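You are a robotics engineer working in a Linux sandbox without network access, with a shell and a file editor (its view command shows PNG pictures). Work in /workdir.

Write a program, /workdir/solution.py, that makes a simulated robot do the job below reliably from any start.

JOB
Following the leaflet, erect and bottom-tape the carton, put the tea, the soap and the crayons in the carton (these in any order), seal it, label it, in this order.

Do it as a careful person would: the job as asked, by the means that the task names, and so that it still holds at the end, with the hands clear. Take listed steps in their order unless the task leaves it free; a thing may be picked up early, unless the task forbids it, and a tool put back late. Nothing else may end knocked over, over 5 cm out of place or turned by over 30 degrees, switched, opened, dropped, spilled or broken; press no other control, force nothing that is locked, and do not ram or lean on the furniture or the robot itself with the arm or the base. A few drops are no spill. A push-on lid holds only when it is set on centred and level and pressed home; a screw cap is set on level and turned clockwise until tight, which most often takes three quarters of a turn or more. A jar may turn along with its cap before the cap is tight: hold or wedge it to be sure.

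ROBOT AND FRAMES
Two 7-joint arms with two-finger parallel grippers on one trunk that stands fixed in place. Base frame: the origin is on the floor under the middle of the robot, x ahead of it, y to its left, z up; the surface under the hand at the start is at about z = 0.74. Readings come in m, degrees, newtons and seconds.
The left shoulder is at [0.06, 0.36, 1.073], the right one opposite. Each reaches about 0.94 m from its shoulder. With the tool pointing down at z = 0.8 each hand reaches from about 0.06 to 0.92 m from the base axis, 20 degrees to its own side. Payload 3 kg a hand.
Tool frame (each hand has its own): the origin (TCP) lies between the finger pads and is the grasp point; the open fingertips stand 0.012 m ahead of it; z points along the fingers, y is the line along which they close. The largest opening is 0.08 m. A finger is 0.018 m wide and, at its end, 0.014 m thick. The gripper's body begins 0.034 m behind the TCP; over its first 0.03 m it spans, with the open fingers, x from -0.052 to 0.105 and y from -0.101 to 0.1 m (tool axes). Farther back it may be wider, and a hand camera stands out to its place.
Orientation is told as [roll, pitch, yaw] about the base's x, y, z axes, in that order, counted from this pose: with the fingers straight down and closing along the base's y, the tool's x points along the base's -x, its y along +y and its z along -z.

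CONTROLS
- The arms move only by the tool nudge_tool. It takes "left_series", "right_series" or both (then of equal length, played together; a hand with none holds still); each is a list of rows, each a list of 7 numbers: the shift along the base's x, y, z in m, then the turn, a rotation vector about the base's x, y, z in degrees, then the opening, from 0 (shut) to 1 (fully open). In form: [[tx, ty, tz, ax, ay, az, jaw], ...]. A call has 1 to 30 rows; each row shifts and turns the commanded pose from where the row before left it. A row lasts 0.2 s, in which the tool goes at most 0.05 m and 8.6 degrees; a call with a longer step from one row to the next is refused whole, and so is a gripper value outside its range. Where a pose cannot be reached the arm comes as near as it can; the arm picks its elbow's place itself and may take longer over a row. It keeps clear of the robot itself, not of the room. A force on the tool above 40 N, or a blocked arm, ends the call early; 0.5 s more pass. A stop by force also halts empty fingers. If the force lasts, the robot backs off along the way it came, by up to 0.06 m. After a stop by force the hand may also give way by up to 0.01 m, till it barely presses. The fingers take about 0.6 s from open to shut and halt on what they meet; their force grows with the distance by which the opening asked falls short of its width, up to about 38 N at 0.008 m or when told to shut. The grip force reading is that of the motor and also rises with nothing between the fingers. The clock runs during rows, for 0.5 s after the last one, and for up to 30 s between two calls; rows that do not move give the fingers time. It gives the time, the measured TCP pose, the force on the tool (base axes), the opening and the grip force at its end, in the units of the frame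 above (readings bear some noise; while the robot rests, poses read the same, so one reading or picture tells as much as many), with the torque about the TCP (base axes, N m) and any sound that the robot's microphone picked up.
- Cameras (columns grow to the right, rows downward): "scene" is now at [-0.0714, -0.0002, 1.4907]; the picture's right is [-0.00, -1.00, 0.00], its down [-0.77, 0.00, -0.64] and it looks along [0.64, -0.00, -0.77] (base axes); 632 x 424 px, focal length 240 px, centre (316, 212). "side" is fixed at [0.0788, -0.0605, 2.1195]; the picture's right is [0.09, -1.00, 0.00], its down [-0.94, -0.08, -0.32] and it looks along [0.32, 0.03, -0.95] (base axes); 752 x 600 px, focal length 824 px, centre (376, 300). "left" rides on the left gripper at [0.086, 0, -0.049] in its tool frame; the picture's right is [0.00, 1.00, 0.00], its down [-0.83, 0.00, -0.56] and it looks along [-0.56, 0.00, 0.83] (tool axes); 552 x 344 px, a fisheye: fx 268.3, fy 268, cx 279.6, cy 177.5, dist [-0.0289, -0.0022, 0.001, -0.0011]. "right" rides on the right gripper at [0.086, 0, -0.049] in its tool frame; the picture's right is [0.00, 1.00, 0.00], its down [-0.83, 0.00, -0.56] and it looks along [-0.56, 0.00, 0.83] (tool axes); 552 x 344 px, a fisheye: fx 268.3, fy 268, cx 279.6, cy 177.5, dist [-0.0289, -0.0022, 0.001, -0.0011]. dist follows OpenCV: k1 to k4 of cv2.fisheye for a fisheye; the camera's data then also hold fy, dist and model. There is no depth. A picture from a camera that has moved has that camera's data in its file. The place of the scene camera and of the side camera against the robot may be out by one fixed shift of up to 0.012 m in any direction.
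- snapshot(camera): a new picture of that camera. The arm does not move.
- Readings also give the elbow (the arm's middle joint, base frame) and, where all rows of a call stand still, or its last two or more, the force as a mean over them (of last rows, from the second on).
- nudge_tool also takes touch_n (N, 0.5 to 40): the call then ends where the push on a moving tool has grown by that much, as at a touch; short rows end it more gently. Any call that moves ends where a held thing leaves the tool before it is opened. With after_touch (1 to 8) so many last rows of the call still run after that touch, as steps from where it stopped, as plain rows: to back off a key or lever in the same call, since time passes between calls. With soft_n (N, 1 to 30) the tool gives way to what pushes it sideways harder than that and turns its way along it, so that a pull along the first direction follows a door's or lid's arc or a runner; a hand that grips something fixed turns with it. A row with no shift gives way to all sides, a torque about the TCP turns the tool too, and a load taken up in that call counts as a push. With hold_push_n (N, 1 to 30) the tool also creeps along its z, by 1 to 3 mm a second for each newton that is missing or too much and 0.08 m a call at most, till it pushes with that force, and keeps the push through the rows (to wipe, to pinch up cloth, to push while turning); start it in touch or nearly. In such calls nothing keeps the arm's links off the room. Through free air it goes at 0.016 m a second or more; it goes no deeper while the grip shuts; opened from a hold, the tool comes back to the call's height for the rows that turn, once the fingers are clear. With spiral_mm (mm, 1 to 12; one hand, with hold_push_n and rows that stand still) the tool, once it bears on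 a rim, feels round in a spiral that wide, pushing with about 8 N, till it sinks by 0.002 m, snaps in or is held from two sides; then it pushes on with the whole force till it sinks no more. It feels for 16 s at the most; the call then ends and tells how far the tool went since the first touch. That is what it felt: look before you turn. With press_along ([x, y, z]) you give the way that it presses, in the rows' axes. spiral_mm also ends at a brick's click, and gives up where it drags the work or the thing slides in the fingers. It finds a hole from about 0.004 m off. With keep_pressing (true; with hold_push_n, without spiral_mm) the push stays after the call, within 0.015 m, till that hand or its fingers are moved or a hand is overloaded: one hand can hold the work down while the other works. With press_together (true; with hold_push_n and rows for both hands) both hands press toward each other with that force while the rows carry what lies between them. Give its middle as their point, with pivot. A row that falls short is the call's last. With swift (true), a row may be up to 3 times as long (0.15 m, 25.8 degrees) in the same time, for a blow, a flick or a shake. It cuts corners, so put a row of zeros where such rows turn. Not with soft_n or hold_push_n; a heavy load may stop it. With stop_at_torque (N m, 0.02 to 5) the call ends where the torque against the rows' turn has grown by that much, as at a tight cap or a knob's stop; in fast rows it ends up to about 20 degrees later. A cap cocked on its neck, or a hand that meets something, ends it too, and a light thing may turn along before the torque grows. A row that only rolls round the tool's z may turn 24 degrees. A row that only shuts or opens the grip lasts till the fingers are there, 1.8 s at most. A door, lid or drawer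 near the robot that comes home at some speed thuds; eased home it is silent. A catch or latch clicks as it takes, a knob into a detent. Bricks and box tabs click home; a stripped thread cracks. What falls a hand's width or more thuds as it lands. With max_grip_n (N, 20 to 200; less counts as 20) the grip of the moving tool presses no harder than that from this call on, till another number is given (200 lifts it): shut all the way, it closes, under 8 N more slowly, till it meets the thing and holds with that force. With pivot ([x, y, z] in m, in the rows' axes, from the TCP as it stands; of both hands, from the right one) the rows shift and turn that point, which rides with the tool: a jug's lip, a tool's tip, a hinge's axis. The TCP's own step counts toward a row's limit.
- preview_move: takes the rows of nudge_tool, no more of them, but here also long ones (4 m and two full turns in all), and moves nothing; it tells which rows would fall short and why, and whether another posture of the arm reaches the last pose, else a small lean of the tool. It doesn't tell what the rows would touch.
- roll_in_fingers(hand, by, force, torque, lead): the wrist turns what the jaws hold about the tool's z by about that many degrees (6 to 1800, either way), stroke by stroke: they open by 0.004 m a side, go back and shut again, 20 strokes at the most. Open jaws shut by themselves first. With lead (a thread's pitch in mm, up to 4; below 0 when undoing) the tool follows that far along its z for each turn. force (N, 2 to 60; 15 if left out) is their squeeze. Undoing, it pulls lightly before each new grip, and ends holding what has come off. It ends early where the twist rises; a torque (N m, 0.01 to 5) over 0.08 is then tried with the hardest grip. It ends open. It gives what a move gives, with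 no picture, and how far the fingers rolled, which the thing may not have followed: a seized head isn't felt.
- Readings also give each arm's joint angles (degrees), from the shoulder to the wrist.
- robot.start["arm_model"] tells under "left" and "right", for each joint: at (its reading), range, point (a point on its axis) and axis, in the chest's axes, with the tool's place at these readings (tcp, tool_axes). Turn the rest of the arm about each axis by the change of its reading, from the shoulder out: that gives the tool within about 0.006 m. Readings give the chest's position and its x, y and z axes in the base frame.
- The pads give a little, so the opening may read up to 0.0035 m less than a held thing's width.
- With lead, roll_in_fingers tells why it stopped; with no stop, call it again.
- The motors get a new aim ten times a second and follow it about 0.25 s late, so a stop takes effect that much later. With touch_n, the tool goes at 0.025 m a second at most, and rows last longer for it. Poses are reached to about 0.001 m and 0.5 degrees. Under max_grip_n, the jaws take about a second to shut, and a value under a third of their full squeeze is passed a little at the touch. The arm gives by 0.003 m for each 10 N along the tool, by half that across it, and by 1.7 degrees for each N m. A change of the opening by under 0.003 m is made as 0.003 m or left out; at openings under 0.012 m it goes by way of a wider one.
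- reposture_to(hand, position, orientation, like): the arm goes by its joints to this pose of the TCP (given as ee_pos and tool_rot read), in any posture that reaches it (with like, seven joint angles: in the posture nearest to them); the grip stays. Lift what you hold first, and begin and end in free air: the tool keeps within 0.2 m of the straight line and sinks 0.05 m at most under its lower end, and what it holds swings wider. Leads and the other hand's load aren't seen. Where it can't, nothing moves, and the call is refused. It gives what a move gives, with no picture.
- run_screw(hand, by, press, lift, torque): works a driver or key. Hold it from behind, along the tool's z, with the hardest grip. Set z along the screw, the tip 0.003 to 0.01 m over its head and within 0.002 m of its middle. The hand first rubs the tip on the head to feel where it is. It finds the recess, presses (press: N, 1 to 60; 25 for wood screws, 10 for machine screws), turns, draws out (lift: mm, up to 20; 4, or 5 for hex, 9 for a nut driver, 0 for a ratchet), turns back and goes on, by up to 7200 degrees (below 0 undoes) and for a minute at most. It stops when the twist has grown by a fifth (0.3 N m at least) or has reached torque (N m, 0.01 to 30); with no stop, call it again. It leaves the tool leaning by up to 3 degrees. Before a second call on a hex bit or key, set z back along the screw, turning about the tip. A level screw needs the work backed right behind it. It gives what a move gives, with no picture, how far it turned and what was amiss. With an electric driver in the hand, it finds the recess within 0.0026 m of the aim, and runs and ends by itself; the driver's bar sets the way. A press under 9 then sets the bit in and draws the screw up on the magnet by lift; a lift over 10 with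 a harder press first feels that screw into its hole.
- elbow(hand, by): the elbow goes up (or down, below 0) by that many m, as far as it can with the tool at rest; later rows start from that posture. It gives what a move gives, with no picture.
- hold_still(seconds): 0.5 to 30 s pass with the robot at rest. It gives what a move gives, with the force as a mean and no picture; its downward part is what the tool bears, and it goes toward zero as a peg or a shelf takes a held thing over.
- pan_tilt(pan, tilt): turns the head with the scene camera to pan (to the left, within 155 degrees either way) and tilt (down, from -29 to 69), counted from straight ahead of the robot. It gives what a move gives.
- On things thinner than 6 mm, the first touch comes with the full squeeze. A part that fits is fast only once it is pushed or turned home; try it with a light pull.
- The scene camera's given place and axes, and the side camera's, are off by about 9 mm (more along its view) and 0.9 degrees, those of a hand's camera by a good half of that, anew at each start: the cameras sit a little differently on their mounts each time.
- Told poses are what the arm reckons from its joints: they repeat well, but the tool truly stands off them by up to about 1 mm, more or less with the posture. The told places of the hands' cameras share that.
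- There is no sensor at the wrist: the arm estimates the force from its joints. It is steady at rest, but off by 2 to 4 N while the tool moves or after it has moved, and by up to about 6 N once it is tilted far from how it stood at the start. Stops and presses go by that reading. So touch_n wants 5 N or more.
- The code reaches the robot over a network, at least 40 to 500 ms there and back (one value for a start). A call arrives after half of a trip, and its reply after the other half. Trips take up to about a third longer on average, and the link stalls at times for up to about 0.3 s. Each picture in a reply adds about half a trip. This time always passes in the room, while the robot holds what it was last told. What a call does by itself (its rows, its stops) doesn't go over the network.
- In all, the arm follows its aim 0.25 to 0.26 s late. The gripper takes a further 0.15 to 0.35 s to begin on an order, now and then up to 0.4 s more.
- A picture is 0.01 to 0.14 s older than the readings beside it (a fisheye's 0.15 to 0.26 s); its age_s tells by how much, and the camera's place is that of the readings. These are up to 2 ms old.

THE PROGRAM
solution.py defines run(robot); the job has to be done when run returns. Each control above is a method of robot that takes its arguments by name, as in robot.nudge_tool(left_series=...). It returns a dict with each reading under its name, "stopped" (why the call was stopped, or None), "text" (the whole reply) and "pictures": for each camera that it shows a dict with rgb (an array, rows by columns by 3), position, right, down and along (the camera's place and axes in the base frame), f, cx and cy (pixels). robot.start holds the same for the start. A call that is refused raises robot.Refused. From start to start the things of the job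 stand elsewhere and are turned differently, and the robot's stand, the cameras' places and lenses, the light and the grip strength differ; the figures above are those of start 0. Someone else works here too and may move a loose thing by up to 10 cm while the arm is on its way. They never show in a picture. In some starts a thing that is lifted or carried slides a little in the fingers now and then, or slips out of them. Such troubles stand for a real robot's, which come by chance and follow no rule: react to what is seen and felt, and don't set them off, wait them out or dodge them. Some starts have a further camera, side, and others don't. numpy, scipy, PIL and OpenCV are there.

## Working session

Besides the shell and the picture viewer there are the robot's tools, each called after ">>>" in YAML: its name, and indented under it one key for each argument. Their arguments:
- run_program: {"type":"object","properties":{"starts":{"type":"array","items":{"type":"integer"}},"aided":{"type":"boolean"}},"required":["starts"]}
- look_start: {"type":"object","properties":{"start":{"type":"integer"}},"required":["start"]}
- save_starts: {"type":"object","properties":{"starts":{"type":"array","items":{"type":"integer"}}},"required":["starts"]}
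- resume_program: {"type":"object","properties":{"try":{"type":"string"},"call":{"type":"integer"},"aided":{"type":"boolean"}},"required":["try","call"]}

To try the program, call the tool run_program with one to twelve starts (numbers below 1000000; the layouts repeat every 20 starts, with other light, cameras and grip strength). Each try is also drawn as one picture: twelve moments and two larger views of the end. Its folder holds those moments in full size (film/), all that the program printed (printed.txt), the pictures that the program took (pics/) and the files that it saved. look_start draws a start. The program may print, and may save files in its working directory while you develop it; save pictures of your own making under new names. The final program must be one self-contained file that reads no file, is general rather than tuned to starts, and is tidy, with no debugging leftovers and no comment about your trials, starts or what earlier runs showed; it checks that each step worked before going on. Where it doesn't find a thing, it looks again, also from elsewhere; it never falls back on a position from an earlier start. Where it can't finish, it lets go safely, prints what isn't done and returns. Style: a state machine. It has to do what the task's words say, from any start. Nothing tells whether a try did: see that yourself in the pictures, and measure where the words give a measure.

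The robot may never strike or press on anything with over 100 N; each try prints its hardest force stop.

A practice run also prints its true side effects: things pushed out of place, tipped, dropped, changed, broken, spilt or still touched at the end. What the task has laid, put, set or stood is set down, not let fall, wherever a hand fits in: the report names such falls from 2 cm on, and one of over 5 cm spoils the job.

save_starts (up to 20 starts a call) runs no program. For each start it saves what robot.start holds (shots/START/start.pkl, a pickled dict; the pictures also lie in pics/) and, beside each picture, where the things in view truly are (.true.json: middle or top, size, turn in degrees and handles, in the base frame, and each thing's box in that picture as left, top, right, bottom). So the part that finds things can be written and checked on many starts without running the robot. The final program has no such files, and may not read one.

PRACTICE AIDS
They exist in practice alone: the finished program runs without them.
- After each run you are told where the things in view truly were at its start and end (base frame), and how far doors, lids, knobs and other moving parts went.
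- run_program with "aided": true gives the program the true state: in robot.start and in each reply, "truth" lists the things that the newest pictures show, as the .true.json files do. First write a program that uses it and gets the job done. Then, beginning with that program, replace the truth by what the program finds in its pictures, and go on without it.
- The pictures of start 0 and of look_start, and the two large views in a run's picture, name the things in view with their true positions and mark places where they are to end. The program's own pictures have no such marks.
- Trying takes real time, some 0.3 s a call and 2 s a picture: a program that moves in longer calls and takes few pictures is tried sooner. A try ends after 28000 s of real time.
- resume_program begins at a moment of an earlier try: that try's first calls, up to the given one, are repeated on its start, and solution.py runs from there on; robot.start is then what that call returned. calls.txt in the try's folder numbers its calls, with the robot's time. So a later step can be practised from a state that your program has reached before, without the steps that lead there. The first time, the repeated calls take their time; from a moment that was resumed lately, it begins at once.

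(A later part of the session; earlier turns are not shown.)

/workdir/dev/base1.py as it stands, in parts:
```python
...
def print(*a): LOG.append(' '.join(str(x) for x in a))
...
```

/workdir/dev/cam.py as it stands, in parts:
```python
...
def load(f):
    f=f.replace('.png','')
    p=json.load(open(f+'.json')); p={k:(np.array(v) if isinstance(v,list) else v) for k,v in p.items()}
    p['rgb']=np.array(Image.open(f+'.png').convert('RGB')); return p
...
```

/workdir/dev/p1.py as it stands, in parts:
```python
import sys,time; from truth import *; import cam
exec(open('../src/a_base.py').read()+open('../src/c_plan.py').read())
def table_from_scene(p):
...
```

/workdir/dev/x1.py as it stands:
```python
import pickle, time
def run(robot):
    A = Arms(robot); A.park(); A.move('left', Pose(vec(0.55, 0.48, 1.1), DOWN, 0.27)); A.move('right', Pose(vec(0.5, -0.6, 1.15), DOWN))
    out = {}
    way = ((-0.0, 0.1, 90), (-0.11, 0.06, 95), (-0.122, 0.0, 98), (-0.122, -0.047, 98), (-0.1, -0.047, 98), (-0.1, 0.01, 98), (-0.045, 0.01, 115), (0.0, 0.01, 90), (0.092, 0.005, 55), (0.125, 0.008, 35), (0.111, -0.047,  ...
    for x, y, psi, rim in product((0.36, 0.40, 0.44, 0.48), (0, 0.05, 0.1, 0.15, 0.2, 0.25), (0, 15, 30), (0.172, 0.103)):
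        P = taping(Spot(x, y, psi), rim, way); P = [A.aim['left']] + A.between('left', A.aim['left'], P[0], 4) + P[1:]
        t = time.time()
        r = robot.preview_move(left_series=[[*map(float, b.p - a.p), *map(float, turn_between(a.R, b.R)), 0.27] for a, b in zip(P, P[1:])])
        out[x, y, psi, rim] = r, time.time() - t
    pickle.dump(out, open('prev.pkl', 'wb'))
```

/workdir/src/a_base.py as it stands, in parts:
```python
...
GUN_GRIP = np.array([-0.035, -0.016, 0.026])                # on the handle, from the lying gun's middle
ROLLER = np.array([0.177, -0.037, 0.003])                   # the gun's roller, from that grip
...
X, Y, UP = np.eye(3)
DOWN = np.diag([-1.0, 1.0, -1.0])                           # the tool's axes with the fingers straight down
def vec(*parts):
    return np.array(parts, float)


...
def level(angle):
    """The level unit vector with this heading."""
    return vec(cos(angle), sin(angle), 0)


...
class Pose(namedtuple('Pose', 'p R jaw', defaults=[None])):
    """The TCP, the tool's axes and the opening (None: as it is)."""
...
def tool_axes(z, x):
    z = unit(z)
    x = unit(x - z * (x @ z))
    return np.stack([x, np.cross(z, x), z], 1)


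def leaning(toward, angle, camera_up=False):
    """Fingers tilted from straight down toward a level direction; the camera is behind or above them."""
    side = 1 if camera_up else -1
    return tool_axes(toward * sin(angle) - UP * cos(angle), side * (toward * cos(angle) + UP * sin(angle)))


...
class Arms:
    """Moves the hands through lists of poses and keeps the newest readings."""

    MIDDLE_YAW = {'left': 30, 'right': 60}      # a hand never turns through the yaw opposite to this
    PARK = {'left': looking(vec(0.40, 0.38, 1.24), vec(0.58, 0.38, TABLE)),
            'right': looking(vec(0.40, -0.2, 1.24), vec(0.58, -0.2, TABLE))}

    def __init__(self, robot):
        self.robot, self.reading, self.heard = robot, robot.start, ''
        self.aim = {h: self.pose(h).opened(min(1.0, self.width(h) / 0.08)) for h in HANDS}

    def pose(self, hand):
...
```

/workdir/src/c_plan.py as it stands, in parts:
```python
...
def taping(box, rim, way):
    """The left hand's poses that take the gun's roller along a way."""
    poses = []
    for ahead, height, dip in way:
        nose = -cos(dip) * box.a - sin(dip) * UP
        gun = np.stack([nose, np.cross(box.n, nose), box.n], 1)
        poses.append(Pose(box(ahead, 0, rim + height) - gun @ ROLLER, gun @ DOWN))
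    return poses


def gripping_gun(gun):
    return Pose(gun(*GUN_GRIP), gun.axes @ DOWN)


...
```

```bash
cd /workdir; python3 - <<'EOF'
import pickle,glob
o=pickle.load(open(sorted(glob.glob('runs/*/prev.pkl'))[-1],'rb'))
for k in ((0.48,0,0,0.172),(0.40,0.15,15,0.172),(0.36,0.25,0,0.172),(0.40,0.15,30,0.103)): print(k,o[k])
EOF
```

```text
(0.48, 0, 0, 0.172) ({'stopped': None, 'text': 'every row is in reach', 'every row is in reach': '', 'truth': [{'name': 'tea', 'centre': [0.734, -0.096, 0.77], 'size': [0.05, 0.075, 0.06], 'yaw': 19.0, 'tilt': 0, 'foot_top_z': [0.74, 0.8]}, {'name': 'carton inside', 'top': [0.594, 0.245, 0.813], 'size': [0.188, 0.128], 'yaw': -88.0}, {'name': 'soap', 'centre': [0.515, -0.2, 0.757], 'size': [0.052, 0.085, 0.034], 'yaw': -90.0, 'tilt': 0, 'foot_top_z': [0.74, 0.774]}, {'name': 'crayons', 'centre': [0.497, -0.355, 0.754], 'size': [0.048, 0.1, 0.028], 'yaw': -38.0, 'tilt': 0, 'foot_top_z': [0.74, 0.768]}, {'name': 'return waybill', 'centre': [0.665, -0.24, 0.815], 'size': [0.066, 0.113, 0.0], 'yaw': -90.0, 'tilt': 0, 'foot_top_z': [0.814, 0.816]}, {'name': 'red tape gun', 'centre': [0.634, 0.454, 0.769], 'size': [0.307, 0.125, 0.058], 'yaw': 10.0, 'tilt': 0, 'foot_top_z': [0.74, 0.798], 'handles': [[0.545, 0.421, 0.769]]}, {'name': 'carton left bottom flap', 'centre': [0.555, 0.274, 0.748], 'handles': [[0.529, 0.251, 0.749]], 'moves': 'turns', 'axis': [0.04, -1.0, 0.03], 'pivot': [0.591, 0.275, 0.748], 'now': 0.0, 'shut_open': [90.0, 0.0]}, {'name': 'carton left wall', 'centre': [0.637, 0.277, 0.748], 'moves': 'turns', 'axis': [-1.0, -0.04, 0.0], 'pivot': [0.64, 0.207, 0.749], 'now': 2.0, 'shut_open': [90.0, 0.0]}, {'name': 'carton front bottom flap', 'centre': [0.552, 0.244, 0.742], 'handles': [[0.524, 0.275, 0.742]], 'moves': 'turns',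 'axis': [-0.04, 1.0, 0.0], 'pivot': [0.588, 0.245, 0.742], 'now': 0.0, 'shut_open': [90.0, 0.0]}, {'name': 'carton left top flap', 'centre': [0.72, 0.28, 0.748], 'handles': [[0.747, 0.281, 0.748]], 'moves': 'turns', 'axis': [-0.04, 1.0, -0.03], 'pivot': [0.684, 0.279, 0.748], 'now': 0.0, 'shut_open': [90.0, 0.0]}], 'pictures': {}}, 0.16882753372192383)
(0.4, 0.15, 15, 0.172) ({'stopped': None, 'text': "left hand would fall short: row 5, 6, 7, 8, 9, 10, 11, 13, 14 (row 5: the arm would meet the robot's body; short by 0.014 m and 1.0 degrees; another posture of the arm reaches the last pose)", 'left hand would fall short': "row 5, 6, 7, 8, 9, 10, 11, 13, 14 (row 5: the arm would meet the robot's body; short by 0.014 m and 1.0 degrees; another posture of the arm reaches the last pose)", 'truth': [{'name': 'tea', 'centre': [0.734, -0.096, 0.77], 'size': [0.05, 0.075, 0.06], 'yaw': 19.0, 'tilt': 0, 'foot_top_z': [0.74, 0.8]}, {'name': 'carton inside', 'top': [0.594, 0.245, 0.813], 'size': [0.188, 0.128], 'yaw': -88.0}, {'name': 'soap', 'centre': [0.515, -0.2, 0.757], 'size': [0.052, 0.085, 0.034], 'yaw': -90.0, 'tilt': 0, 'foot_top_z': [0.74, 0.774]}, {'name': 'crayons', 'centre': [0.497, -0.355, 0.754], 'size': [0.048, 0.1, 0.028], 'yaw': -38.0, 'tilt': 0, 'foot_top_z': [0.74, 0.768]}, {'name': 'return waybill', 'centre': [0.665, -0.24, 0.815], 'size': [0.066, 0.113, 0.0], 'yaw': -90.0, 'tilt': 0, 'foot_top_z': [0.814, 0.816]}, {'name': 'red tape gun', 'centre': [0.634, 0.454, 0.769], 'size': [0.307, 0.125, 0.058], 'yaw': 10.0, 'tilt': 0, 'foot_top_z': [0.74, 0.798], 'handles': [[0.545, 0.421, 0.769]]}, {'name': 'carton left bottom flap', 'centre': [0.555, 0.274, 0.748], 'handles': [[0.529, 0.251, 0.749]], 'moves': 'turns', 'axis': [0.04, -1.0, 0.03], 'pivot': [0.591, 0.275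, 0.748], 'now': 0.0, 'shut_open': [90.0, 0.0]}, {'name': 'carton left wall', 'centre': [0.637, 0.277, 0.748], 'moves': 'turns', 'axis': [-1.0, -0.04, 0.0], 'pivot': [0.64, 0.207, 0.749], 'now': 2.0, 'shut_open': [90.0, 0.0]}, {'name': 'carton front bottom flap', 'centre': [0.552, 0.244, 0.742], 'handles': [[0.524, 0.275, 0.742]], 'moves': 'turns', 'axis': [-0.04, 1.0, 0.0], 'pivot': [0.588, 0.245, 0.742], 'now': 0.0, 'shut_open': [90.0, 0.0]}, {'name': 'carton left top flap', 'centre': [0.72, 0.28, 0.748], 'handles': [[0.747, 0.281, 0.748]], 'moves': 'turns', 'axis': [-0.04, 1.0, -0.03], 'pivot': [0.684, 0.279, 0.748], 'now': 0.0, 'shut_open': [90.0, 0.0]}], 'pictures': {}}, 0.6257650852203369)
(0.36, 0.25, 0, 0.172) ({'stopped': None, 'text': "left hand would fall short: row 5, 6, 7, 8, 9, 10, 11 (row 5: the arm would meet the robot's body; short by 0.064 m and 3.0 degrees; another posture of the arm reaches the last pose)", 'left hand would fall short': "row 5, 6, 7, 8, 9, 10, 11 (row 5: the arm would meet the robot's body; short by 0.064 m and 3.0 degrees; another posture of the arm reaches the last pose)", 'truth': [{'name': 'tea', 'centre': [0.734, -0.096, 0.77], 'size': [0.05, 0.075, 0.06], 'yaw': 19.0, 'tilt': 0, 'foot_top_z': [0.74, 0.8]}, {'name': 'carton inside', 'top': [0.594, 0.245, 0.813], 'size': [0.188, 0.128], 'yaw': -88.0}, {'name': 'soap', 'centre': [0.515, -0.2, 0.757], 'size': [0.052, 0.085, 0.034], 'yaw': -90.0, 'tilt': 0, 'foot_top_z': [0.74, 0.774]}, {'name': 'crayons', 'centre': [0.497, -0.355, 0.754], 'size': [0.048, 0.1, 0.028], 'yaw': -38.0, 'tilt': 0, 'foot_top_z': [0.74, 0.768]}, {'name': 'return waybill', 'centre': [0.665, -0.24, 0.815], 'size': [0.066, 0.113, 0.0], 'yaw': -90.0, 'tilt': 0, 'foot_top_z': [0.814, 0.816]}, {'name': 'red tape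 gun', 'centre': [0.634, 0.454, 0.769], 'size': [0.307, 0.125, 0.058], 'yaw': 10.0, 'tilt': 0, 'foot_top_z': [0.74, 0.798], 'handles': [[0.545, 0.421, 0.769]]}, {'name': 'carton left bottom flap', 'centre': [0.555, 0.274, 0.748], 'handles': [[0.529, 0.251, 0.749]], 'moves': 'turns', 'axis': [0.04, -1.0, 0.03], 'pivot': [0.591, 0.275, 0.748], 'now': 0.0, 'shut_open': [90.0, 0.0]}, {'name': 'carton left wall', 'centre': [0.637, 0.277, 0.748], 'moves': 'turns', 'axis': [-1.0, -0.04, 0.0], 'pivot': [0.64, 0.207, 0.749], 'now': 2.0, 'shut_open': [90.0, 0.0]}, {'name': 'carton front bottom flap', 'centre': [0.552, 0.244, 0.742], 'handles': [[0.524, 0.275, 0.742]], 'moves': 'turns', 'axis': [-0.04, 1.0, 0.0], 'pivot': [0.588, 0.245, 0.742], 'now': 0.0, 'shut_open': [90.0, 0.0]}, {'name': 'carton left top flap', 'centre': [0.72, 0.28, 0.748], 'handles': [[0.747, 0.281, 0.748]], 'moves': 'turns', 'axis': [-0.04, 1.0, -0.03], 'pivot': [0.684, 0.279, 0.748], 'now': 0.0, 'shut_open': [90.0, 0.0]}], 'pictures': {}}, 0.806276798248291)
(0.4, 0.15, 30, 0.103) ({'stopped': None, 'text': "left hand would fall short: row 5, 6, 7, 8, 9, 10, 11, 12 (row 5: the arm would meet the robot's body; short by 0.077 m and 3.0 degrees; another posture of the arm reaches the last pose)", 'left hand would fall short': "row 5, 6, 7, 8, 9, 10, 11, 12 (row 5: the arm would meet the robot's body; short by 0.077 m and 3.0 degrees; another posture of the arm reaches the last pose)", 'truth': [{'name': 'tea', 'centre': [0.734, -0.096, 0.77], 'size': [0.05, 0.075, 0.06], 'yaw': 19.0, 'tilt': 0, 'foot_top_z': [0.74, 0.8]}, {'name': 'carton inside', 'top': [0.594, 0.245, 0.813], 'size': [0.188, 0.128], 'yaw': -88.0}, {'name': 'soap', 'centre': [0.515, -0.2, 0.757], 'size': [0.052, 0.085, 0.034], 'yaw': -90.0, 'tilt':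 0, 'foot_top_z': [0.74, 0.774]}, {'name': 'crayons', 'centre': [0.497, -0.355, 0.754], 'size': [0.048, 0.1, 0.028], 'yaw': -38.0, 'tilt': 0, 'foot_top_z': [0.74, 0.768]}, {'name': 'return waybill', 'centre': [0.665, -0.24, 0.815], 'size': [0.066, 0.113, 0.0], 'yaw': -90.0, 'tilt': 0, 'foot_top_z': [0.814, 0.816]}, {'name': 'red tape gun', 'centre': [0.634, 0.454, 0.769], 'size': [0.307, 0.125, 0.058], 'yaw': 10.0, 'tilt': 0, 'foot_top_z': [0.74, 0.798], 'handles': [[0.545, 0.421, 0.769]]}, {'name': 'carton left bottom flap', 'centre': [0.555, 0.274, 0.748], 'handles': [[0.529, 0.251, 0.749]], 'moves': 'turns', 'axis': [0.04, -1.0, 0.03], 'pivot': [0.591, 0.275, 0.748], 'now': 0.0, 'shut_open': [90.0, 0.0]}, {'name': 'carton left wall', 'centre': [0.637, 0.277, 0.748], 'moves': 'turns', 'axis': [-1.0, -0.04, 0.0], 'pivot': [0.64, 0.207, 0.749], 'now': 2.0, 'shut_open': [90.0, 0.0]}, {'name': 'carton front bottom flap', 'centre': [0.552, 0.244, 0.742], 'handles': [[0.524, 0.275, 0.742]], 'moves': 'turns', 'axis': [-0.04, 1.0, 0.0], 'pivot': [0.588, 0.245, 0.742], 'now': 0.0, 'shut_open': [90.0, 0.0]}, {'name': 'carton left top flap', 'centre': [0.72, 0.28, 0.748], 'handles': [[0.747, 0.281, 0.748]], 'moves': 'turns', 'axis': [-0.04, 1.0, -0.03], 'pivot': [0.684, 0.279, 0.748], 'now': 0.0, 'shut_open': [90.0, 0.0]}], 'pictures': {}}, 0.5207593441009521)
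```

```bash
cd /workdir; cat > dev/pv.py <<'EOF'
import pickle,glob,re
o=pickle.load(open(sorted(glob.glob('/workdir/runs/*/prev.pkl'))[-1],'rb'))
K=[sorted({k[i] for k in o}) for i in range(4)]
def f(t):
    if 'every' in t: return '.'
    rows=re.search(r'row ([\d, ]+)',t).group(1).replace(' ','').split(','); d=re.search(r'short by ([\d.]+)',t).group(1)
    return f"{rows[0]}-{rows[-1]}{'B' if 'body' in t else 'J' if 'joint' in t else 'O'}{float(d)*1000:.0f}"
for r in K[3]:
  for psi in K[2]:
    print('case',r,'psi',psi,' y=',K[1])
    for x in K[0]: print('  ',x,' '.join(f'{f(o[x,y,psi,r][0]["text"]):>9}' for y in K[1]))
print({re.sub(r'[\d.]+','',v[0]['text'].split('(')[-1].split(';')[0]) for v in o.values()})
EOF
python3 dev/pv.py
```

```text
case 0.103 psi 0  y= [0, 0.05, 0.1, 0.15, 0.2, 0.25]
   0.36    6-9B40   5-11B38  5-11J110  5-11J124  5-11J119   5-11B95
   0.4         .   6-10B66   5-11J73   5-11J84   5-11J76   5-11B51
   0.44         .         .   5-10J32   5-10J44   5-10J39   5-10J17
   0.48         .         .         .    6-7J67    6-6J34         .
case 0.103 psi 15  y= [0, 0.05, 0.1, 0.15, 0.2, 0.25]
   0.36   5-14J27   5-11J12   5-11B87   4-11J47   4-12J38   4-11J23
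   0.4         .    6-9B28   5-11B43   5-11B70  5-11J131  5-11J124
   0.44         .         .   6-10B62   5-11B32   5-11J88   5-11J86
   0.48         .         .         .    6-7B41   5-10J43   5-10J45
case 0.103 psi 30  y= [0, 0.05, 0.1, 0.15, 0.2, 0.25]
   0.36    4-12J7  5-11J110   5-11J88   4-12J94   4-12J85   4-12J70
   0.4  5-11J120   5-11J86   5-11J51   5-12B77  5-11B113   4-12J34
   0.44   5-11J89   5-10J57    5-7J22   5-11B11   5-11B65   5-11B70
   0.48   5-10J58   5-14J24         .    7-7B47   5-11B11   5-11B33
case 0.172 psi 0  y= [0, 0.05, 0.1, 0.15, 0.2, 0.25]
   0.36    7-8B37   6-11B57   5-11J93  5-11J105   5-11J98   5-11B64
   0.4         .    6-9B24   5-11J54   5-11J67   5-11J62   5-11B30
   0.44         .         .   5-10J18   5-10J30   5-10J21   6-10B58
   0.48         .         .    6-7J17    6-7J49    6-7J39         .
case 0.172 psi 15  y= [0, 0.05, 0.1, 0.15, 0.2, 0.25]
   0.36   6-10J50   6-10J38   6-14J66  5-14J129   4-12J15    4-11J4
   0.4    6-7J17    7-7B15   6-11B43   5-14B14  5-11J110  5-11J105
   0.44         .         .    6-9B10   6-11B54   5-11J71   5-11J68
   0.48         .         .         .    6-8B10   5-10J31   5-10J32
case 0.172 psi 30  y= [0, 0.05, 0.1, 0.15, 0.2, 0.25]
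   0.36   6-13J43   6-12J40   6-12B59   5-14J41   4-12J56   4-12J43
   0.4   6-12J57   6-12J54   6-11J46   6-11J67   5-14B29    4-12J9
   0.44   6-12J68   6-11J64   6-10J45   6-14J30   6-14B58   5-14B18
   0.48   5-11J16   6-10J54    6-7J18         .   6-10B22   6-11B54
{' is at the shoulder)', "row : the arm would meet the robot's body", 'every row is in reach'}
```

```bash
cd /workdir; python3 - <<'EOF'
s=open('src/c_plan.py').read()
s=s.replace("gun @ ROLLER, gun @ DOWN))","gun @ ROLLER, tool_axes(-box.n, nose)))").replace("Pose(gun(*GUN_GRIP), gun.axes @ DOWN)","Pose(gun(*GUN_GRIP), tool_axes(-UP, gun.a))")
open('src/c_plan.py','w').write(s)
s=open('src/a_base.py').read()
s=s.replace("{'left': 30, 'right': 60} ","{'left': -40, 'right': 25}")
open('src/a_base.py','w').write(s)
s=open('dev/x1.py').read()
s=s.replace("vec(0.55, 0.48, 1.1), DOWN","vec(0.55, 0.48, 1.1), leaning(level(-170), 0)").replace("(0.36, 0.40, 0.44, 0.48), (0, 0.05, 0.1, 0.15, 0.2, 0.25), (0, 15, 30)","(0.33, 0.37, 0.41, 0.45, 0.5, 0.55), (0, 0.06, 0.12, 0.18, 0.24), (0, -15, -30, -45, -60)")
open('dev/x1.py','w').write(s)
EOF
cat src/a_base.py src/c_plan.py dev/x1.py > solution.py
```

```text
(no output)
```

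>>> resume_program:
  try: "045_start10"
  call: 1

```text
start 10: the program ran to its end; ended at 35 s after 302 calls; force stops 0; side effects: none; picture: runs/046_start10/film.png
truly, at the start (base frame, m): tea middle [0.734, -0.096, 0.77], turned 19.0 degrees; carton inside top [0.594, 0.245, 0.813], turned -88.0 degrees; soap middle [0.515, -0.2, 0.757], turned -90.0 degrees; crayons middle [0.497, -0.355, 0.754], turned -38.0 degrees; return waybill middle [0.665, -0.24, 0.815], turned -90.0 degrees; carton left bottom flap middle [0.555, 0.274, 0.748], turned to 0.0 degrees (shut 90.0, open 0.0); carton front bottom flap middle [0.552, 0.244, 0.742], turned to 0.0 degrees (shut 90.0, open 0.0); carton left wall middle [0.637, 0.277, 0.748], turned to 2.0 degrees (shut 90.0, open 0.0); carton back bottom flap middle [0.557, 0.104, 0.751], turned to 0.0 degrees (shut 90.0, open 0.0); label feeder middle [0.691, -0.24, 0.777], turned -90.0 degrees; carton right bottom flap middle [0.562, 0.074, 0.744], turned to -0.0 degrees (shut 90.0, open 0.0); red tape gun middle [0.634, 0.454, 0.769], turned 10.0 degrees; carton back wall middle [0.644, 0.107, 0.751], turned to 178.0 degrees (shut 90.0, open 0.0); carton left top flap middle [0.72, 0.28, 0.748], turned to 0.0 degrees (shut 90.0, open 0.0); carton front top flap middle [0.725, 0.25, 0.742], turned to 0.0 degrees (shut 90.0, open 0.0); carton right wall middle [0.645, 0.077, 0.744], turned to 2.0 degrees (shut 90.0, open 0.0)
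truly, at the end (base frame, m): tea middle [0.734, -0.096, 0.77], turned 19.0 degrees; carton inside top [0.594, 0.245, 0.813], turned -88.0 degrees; soap middle [0.515, -0.2, 0.757], turned -90.0 degrees; crayons middle [0.497, -0.355, 0.754], turned -38.0 degrees; return waybill middle [0.665, -0.24, 0.815], turned -90.0 degrees; red tape gun middle [0.634, 0.454, 0.769], turned 10.0 degrees; carton left bottom flap middle [0.555, 0.274, 0.748], turned to 0.0 degrees (shut 90.0, open 0.0); carton left wall middle [0.637, 0.277, 0.748], turned to 2.0 degrees (shut 90.0, open 0.0); carton front bottom flap middle [0.552, 0.244, 0.742], turned to 0.0 degrees (shut 90.0, open 0.0); carton left top flap middle [0.72, 0.28, 0.748], turned to 0.0 degrees (shut 90.0, open 0.0)
truly, parts that move: carton left bottom flap turns from 90 (shut) to 0 (open) degrees: 0 at the start, 0 to 0 on the way, 0 at the end; carton front bottom flap turns from 90 (shut) to 0 (open) degrees: 0 at the start, 0 to 0 on the way, 0 at the end; carton left wall turns from 90 (shut) to 0 (open) degrees: 2 at the start, 2 to 2 on the way, 2 at the end; carton back bottom flap turns from 90 (shut) to 0 (open) degrees: 0 at the start, 0 to 0 on the way, 0 at the end; carton right bottom flap turns from 90 (shut) to 0 (open) degrees: -0 at the start, -0 to -0 on the way, -0 at the end; carton back wall turns from 90 (shut) to 0 (open) degrees: 178 at the start, 178 to 178 on the way, 178 at the end; carton left top flap turns from 90 (shut) to 0 (open) degrees: 0 at the start, 0 to 0 on the way, 0 at the end; carton front top flap turns from 90 (shut) to 0 (open) degrees: 0 at the start, 0 to 0 on the way, 0 at the end
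```

```bash
cd /workdir; python3 dev/pv.py
```

```text
case 0.103 psi -60  y= [0, 0.06, 0.12, 0.18, 0.24]
   0.33         .         .         .         .         .
   0.37         .         .         .         .         .
   0.41  13-14O16         .         .         .         .
   0.45  13-14O56  13-14O21         .         .         .
   0.5  12-14O18  13-14O78  13-14O50  13-14O25         .
   0.55  12-14O75  12-14O49  12-14O25   12-14O6  13-14O81
case 0.103 psi -45  y= [0, 0.06, 0.12, 0.18, 0.24]
   0.33         .         .         .         .         .
   0.37         .         .         .         .         .
   0.41         .         .         .         .         .
   0.45  13-14O16         .         .         .         .
   0.5  13-14O66  13-14O40  13-14O19         .         .
   0.55  12-14O25   12-14O4  13-14O77  13-14O62  13-14O54
case 0.103 psi -30  y= [0, 0.06, 0.12, 0.18, 0.24]
   0.33     5-7J6    5-7J19   5-10B15    6-7B67    6-7B53
   0.37         .         .         .         .         .
   0.41         .         .         .         .         .
   0.45         .         .         .         .         .
   0.5  13-14O19         .         .         .         .
   0.55  13-14O69  13-14O50  13-14O36  13-14O27  13-14O22
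case 0.103 psi -15  y= [0, 0.06, 0.12, 0.18, 0.24]
   0.33   5-11J40   5-11J84   5-11J98   5-11B83   5-11B53
   0.37    5-7J10   5-10J46   5-10J54   5-10B39     5-7B6
   0.41         .     5-7J6     5-7J8         .         .
   0.45         .         .         .         .         .
   0.5         .         .         .         .         .
   0.55  13-14O16         .         .         .         .
case 0.103 psi 0  y= [0, 0.06, 0.12, 0.18, 0.24]
   0.33   6-11B67   5-11B71   4-11J27   4-11J22  5-11J129
   0.37    6-7B19   5-11B35  5-11J109  5-11J115   5-11J95
   0.41         .    6-9B59   5-11J68   5-11J75   5-11J51
   0.45         .         .   5-10J26   5-10J32    5-7J17
   0.5         .         .         .         .         .
   0.55         .         .         .         .         .
case 0.172 psi -60  y= [0, 0.06, 0.12, 0.18, 0.24]
   0.33         .         .         .         .         .
   0.37         .         .         .         .         .
   0.41  13-13O10         .         .         .         .
   0.45  13-14O52  13-14O16         .         .         .
   0.5  12-14O16  13-14O75  13-14O46  13-14O19         .
   0.55  12-14O71  12-14O46  12-14O22  13-14O93  13-14O78
case 0.172 psi -45  y= [0, 0.06, 0.12, 0.18, 0.24]
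   0.33         .         .         .         .         .
   0.37         .         .         .         .         .
   0.41         .         .         .         .         .
   0.45  13-13O12         .         .         .         .
   0.5  13-14O62  13-14O36  13-14O13         .         .
   0.55  12-14O23  13-14O93  13-14O72  13-14O59  13-14O49
case 0.172 psi -30  y= [0, 0.06, 0.12, 0.18, 0.24]
   0.33    6-8J53    5-10J7   6-10B58    6-9B44    6-9B32
   0.37         .         .         .         .         .
   0.41         .         .         .         .         .
   0.45         .         .         .         .         .
   0.5  13-14O15         .         .         .         .
   0.55  13-14O65  13-14O46  13-14O32  13-14O21  13-14O17
case 0.172 psi -15  y= [0, 0.06, 0.12, 0.18, 0.24]
   0.33   6-14B24   5-11J68   5-11J76   5-11B55   5-11B25
   0.37   6-10J63   5-10J33   5-10J40   5-11B17   6-10B47
   0.41         .    6-9J56   6-10J61    6-7B21         .
   0.45         .         .         .         .         .
   0.5         .         .         .         .         .
   0.55  13-14O11         .         .         .         .
case 0.172 psi 0  y= [0, 0.06, 0.12, 0.18, 0.24]
   0.33   6-10B10   5-14B11  5-11J126  5-11J132   5-12B77
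   0.37    7-7B17   6-11B57   5-11J90   5-11J96   5-11J72
   0.41         .    6-9B21   5-11J53   5-11J58   5-11J29
   0.45         .         .   5-10J15   5-10J21   6-10B51
   0.5         .         .         .         .         .
   0.55         .         .         .         .         .
{' is at the shoulder)', 'every row is in reach', "row : the arm would meet the robot's body", 'row : the arm is stretched'}
```

```bash
cd /workdir && ls . src dev && wc -l src/* && cat src/a_base.py
```

```text
.:
L
M
S
dev
pics
runs
shots
solution.py
src
start0

dev:
base0.py
base1.py
cam.py
dry.py
e1.py
e10.py
e11.py
e12.py
e13.py
e14.py
e15.py
e16.py
e17.py
e18.py
e19.py
e2.py
e20.py
e21.py
e22.py
e23.py
e24.py
e25.py
e26.py
e27.py
e28.py
e29.py
e3.py
e30.py
e31.py
e4.py
e5.py
e6.py
e7.py
e8.py
e9.py
fake.py
k1.py
kin.py
lay.py
mont.py
p1.py
p2.py
pv.py
truth.py
x1.py

src:
a_base.py
b_eyes.py
c_plan.py
d_job.py
  270 src/a_base.py
   53 src/b_eyes.py
  288 src/c_plan.py
  263 src/d_job.py
  874 total
"""Erects, bottom-tapes, packs, seals and labels a carton with two arms.

The job is a state machine (class Job). Every state measures what it works on with the hand
cameras, acts, checks the outcome and names the next state. Lengths are in m, angles in degrees.
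"""
from collections import Counter, namedtuple
from itertools import combinations, product

import cv2
import numpy as np
from scipy.optimize import least_squares
from scipy.spatial.transform import Rotation

# ---------------------------------------------------------------------------- sizes of things

TABLE = 0.74
LENGTH, WIDTH, CARD, FLAP = 0.204, 0.144, 0.0035, 0.071     # carton, between the middles of its walls
RIM = {'bottom': 0.172, 'top': 0.103}                       # height of the long hinges of the end that is up
FLAT = (0.344, 0.243)                                       # the carton as it lies folded
GOODS = {'tea': (0.075, 0.05, 0.06), 'soap': (0.085, 0.052, 0.034), 'crayons': (0.1, 0.048, 0.028)}
LABEL = (0.113, 0.066)
FEEDER = (0.118, 0.12, 0.075)
GUN_GRIP = np.array([-0.035, -0.016, 0.026])                # on the handle, from the lying gun's middle
ROLLER = np.array([0.177, -0.037, 0.003])                   # the gun's roller, from that grip
HANDS = ('left', 'right')
SIDE = {'left': 1, 'right': -1}

# ---------------------------------------------------------------------------- geometry

X, Y, UP = np.eye(3)
DOWN = np.diag([-1.0, 1.0, -1.0])                           # the tool's axes with the fingers straight down


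def vec(*parts):
    return np.array(parts, float)


def unit(v):
    return v / np.maximum(np.linalg.norm(v, axis=-1, keepdims=True), 1e-12)


def sin(angle):
    return np.sin(np.radians(angle))


def cos(angle):
    return np.cos(np.radians(angle))


def wrap(angle, period=360):
    return (angle + period / 2) % period - period / 2


def level(angle):
    """The level unit vector with this heading."""
    return vec(cos(angle), sin(angle), 0)


def heading_of(v):
    return np.degrees(np.arctan2(v[1], v[0]))


def turn(rotation_vector):
    return Rotation.from_rotvec(rotation_vector, degrees=True).as_matrix()


def turn_between(start, end):
    return Rotation.from_matrix(end @ start.T).as_rotvec(degrees=True)


class Spot:
    """A place on the table with a heading: a points ahead, n to the left. Calling it gives a point."""

    def __init__(self, x, y, heading):
        self.x, self.y, self.heading = x, y, heading
        self.origin, self.a, self.n = vec(x, y, TABLE), level(heading), level(heading + 90)
        self.axes = np.stack([self.a, self.n, UP], 1)

    def __call__(self, ahead=0.0, left=0.0, up=0.0):
        return self.origin + self.axes @ vec(ahead, left, up)

    def __repr__(self):
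        return f'({self.x:.3f}, {self.y:.3f}) heading {self.heading:.1f}'

    def world(self, points):
        return self.origin + np.asarray(points) @ self.axes.T

    def local(self, points):
        return (points - self.origin) @ self.axes

    def moved(self, ahead=0.0, left=0.0, by=0.0):
        return Spot(*self(ahead, left)[:2], self.heading + by)

    def toward(self, other, share):
        x, y, _ = self.origin + share * (other.origin - self.origin)
        return Spot(x, y, self.heading + share * wrap(other.heading - self.heading))

    def near(self, other, distance, angle, period=360):
        return (np.linalg.norm(self.origin - other.origin) < distance
                and abs(wrap(self.heading - other.heading, period)) < angle)


class Pose(namedtuple('Pose', 'p R jaw', defaults=[None])):
    """The TCP, the tool's axes and the opening (None: as it is)."""

    def shifted(self, by):
        return self._replace(p=self.p + by)

    def raised(self, by):
        return self.shifted(by * UP)

    def at_height(self, height):
        return self.raised(TABLE + height - self.p[2])

    def opened(self, jaw):
        return self._replace(jaw=jaw)


def tool_axes(z, x):
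    z = unit(z)
    x = unit(x - z * (x @ z))
    return np.stack([x, np.cross(z, x), z], 1)


def leaning(toward, angle, camera_up=False):
    """Fingers tilted from straight down toward a level direction; the camera is behind or above them."""
    side = 1 if camera_up else -1
    return tool_axes(toward * sin(angle) - UP * cos(angle), side * (toward * cos(angle) + UP * sin(angle)))


def touching(point, R, jaw=None, with_part=(0, 0, 0.012)):
    """The pose that brings a part of the hand (by default the fingertips) to a point."""
    return Pose(point - R @ vec(*with_part), R, jaw)


def looking(eye, target, ahead=None):
    """The pose that puts the hand's camera at eye, aimed at target, the fingers on the side ahead."""
    along = unit(target - eye)
    ahead = unit(along * vec(1, 1, 0)) if ahead is None else ahead
    down = unit(ahead - along * (ahead @ along))
    R = tool_axes(0.827 * along - 0.562 * down, -0.562 * along - 0.827 * down)
    return touching(eye, R, 1.0, (0.086, 0, -0.049))


# ---------------------------------------------------------------------------- moving the arms

class Trouble(Exception):
    """A step did not go as meant."""


class Arms:
    """Moves the hands through lists of poses and keeps the newest readings."""

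    MIDDLE_YAW = {'left': -40, 'right': 25}     # a hand never turns through the yaw opposite to this
    PARK = {'left': looking(vec(0.40, 0.38, 1.24), vec(0.58, 0.38, TABLE)),
            'right': looking(vec(0.40, -0.2, 1.24), vec(0.58, -0.2, TABLE))}

    def __init__(self, robot):
        self.robot, self.reading, self.heard = robot, robot.start, ''
        self.aim = {h: self.pose(h).opened(min(1.0, self.width(h) / 0.08)) for h in HANDS}

    def pose(self, hand):
        R = Rotation.from_euler('xyz', self.reading[hand + '_tool_rot'], degrees=True).as_matrix() @ DOWN
        return Pose(vec(*self.reading[hand + '_ee_pos']), R)

    def width(self, hand):
        return self.reading[hand + '_width']

    def force(self, hand):
        return vec(*self.reading[hand + '_wrist_force'])

    def call(self, control, **arguments):
        self.reading = getattr(self.robot, control)(**arguments)
        self.heard += ' '.join(line for line in self.reading['text'].splitlines() if line.startswith('heard'))

    def wait(self, seconds):
        self.call('hold_still', seconds=seconds)

    def tilt_and_yaw(self, hand, R):
        axis = np.cross(-UP, R[:, 2])
        tilt = unit(axis) * np.degrees(np.arctan2(np.linalg.norm(axis), -R[2, 2]))
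        yaw = heading_of(-turn(-tilt) @ R[:, 0])
        return vec(tilt[0], tilt[1], self.MIDDLE_YAW[hand] + wrap(yaw - self.MIDDLE_YAW[hand]))

    def between(self, hand, start, end, count):
        """count poses that lead from start to end, the tilt and the yaw changing evenly."""
        a, b = self.tilt_and_yaw(hand, start.R), self.tilt_and_yaw(hand, end.R)
        jaw = start.jaw if end.jaw is None else end.jaw
        poses = []
        for share in np.arange(1, count + 1) / count:
            v = a + share * (b - a)
            poses.append(Pose(start.p + share * (end.p - start.p), turn(v * (1, 1, 0)) @ turn(v * UP) @ DOWN, jaw))
        return poses

    def go(self, left=(), right=(), step=0.04, exact=True):
        """Both hands pass their poses in time with each other, at most step a row."""
        ways = {h: list(way) for h, way in zip(HANDS, (left, right)) if len(way)}
        paths = {h: [self.aim[h]] for h in ways}
        for i in range(max(map(len, ways.values()))):
            ends = {h: way[min(i, len(way) - 1)] for h, way in ways.items()}
            count = 1
            for h, end in ends.items():
                start = paths[h][-1]
                change = self.tilt_and_yaw(h, end.R) - self.tilt_and_yaw(h, start.R)
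                count = max(count, np.linalg.norm(end.p - start.p) / step, (np.hypot(*change[:2]) + abs(change[2])) / 8)
            for h, end in ends.items():
                paths[h] += self.between(h, paths[h][-1], end, int(np.ceil(count)))
        self.follow({h: path[1:] for h, path in paths.items()}, exact)

    def follow(self, paths, exact):
        while any(paths.values()):
            series = {}
            for h in paths:
                part, paths[h] = [self.aim[h]] + paths[h][:30], paths[h][30:]
                series[h + '_series'] = [[*map(float, b.p - a.p), *map(float, turn_between(a.R, b.R)), float(b.jaw)]
                                         for a, b in zip(part, part[1:])]
                self.aim[h] = part[-1]
            self.call('nudge_tool', **series)
            if self.reading['stopped']:
                for h in HANDS:
                    self.aim[h] = self.pose(h).opened(self.aim[h].jaw)
                raise Trouble(self.reading['stopped'])
            short = [h for h in paths if any(key.startswith(h + ' hand out of reach') for key in self.reading)]
            for h in short:
                meant, self.aim[h] = self.aim[h], self.pose(h).opened(self.aim[h].jaw)
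                miss = np.linalg.norm(meant.p - self.aim[h].p) + np.linalg.norm(turn_between(meant.R, self.aim[h].R)) / 500
                if exact and miss > 0.012:
                    raise Trouble(f'the {h} hand cannot reach its pose')
            if short and any(paths.values()):
                self.go(**{h: path[:1] for h, path in paths.items()}, step=0.02, exact=False)

    def move(self, hand, *poses, **options):
        self.go(**{hand: poses}, **options)

    def grip(self, hand, jaw):
        self.move(hand, self.aim[hand].opened(jaw))
        return self.width(hand)

    def travel(self, **goals):
        """Empty hands rise clear of everything on the table, turn apart from each other and go to their goals."""
        ways = {}
        for h, goal in goals.items():
            start = self.aim[h]
            high = [pose.at_height(max(0.33, pose.p[2] - TABLE)) for pose in (start, goal)]
            half = self.between(h, *high, 2)[0]
            if np.linalg.norm(self.tilt_and_yaw(h, goal.R) - self.tilt_and_yaw(h, start.R)) > 100:
                half = half.shifted(0.5 * (self.PARK[h].p - half.p))
            ways[h] = [high[0], half, high[1], goal]
        self.go(**ways, exact=False)

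    def park(self, *hands):
        """Takes hands out of the way, to where they overlook the table, with the elbows up."""
        hands = hands or HANDS
        away = [h for h in hands if np.linalg.norm(self.aim[h].p - self.PARK[h].p) > 0.005]
        if away:
            self.travel(**{h: self.PARK[h] for h in away})
        for h in hands:
            joints = self.reading[h + '_joint angles']
            if max(abs(joints[0]), abs(joints[2]), abs(joints[4])) > 35:
                self.straighten(h)

    def straighten(self, hand):
        try:
            self.call('reposture_to', hand=hand, position=list(self.reading[hand + '_ee_pos']),
                      orientation=list(self.reading[hand + '_tool_rot']), like=[5, 0, 0, 95, 0, 100, 5])
        except self.robot.Refused:
            return
        self.aim[hand] = self.pose(hand).opened(self.aim[hand].jaw)
```

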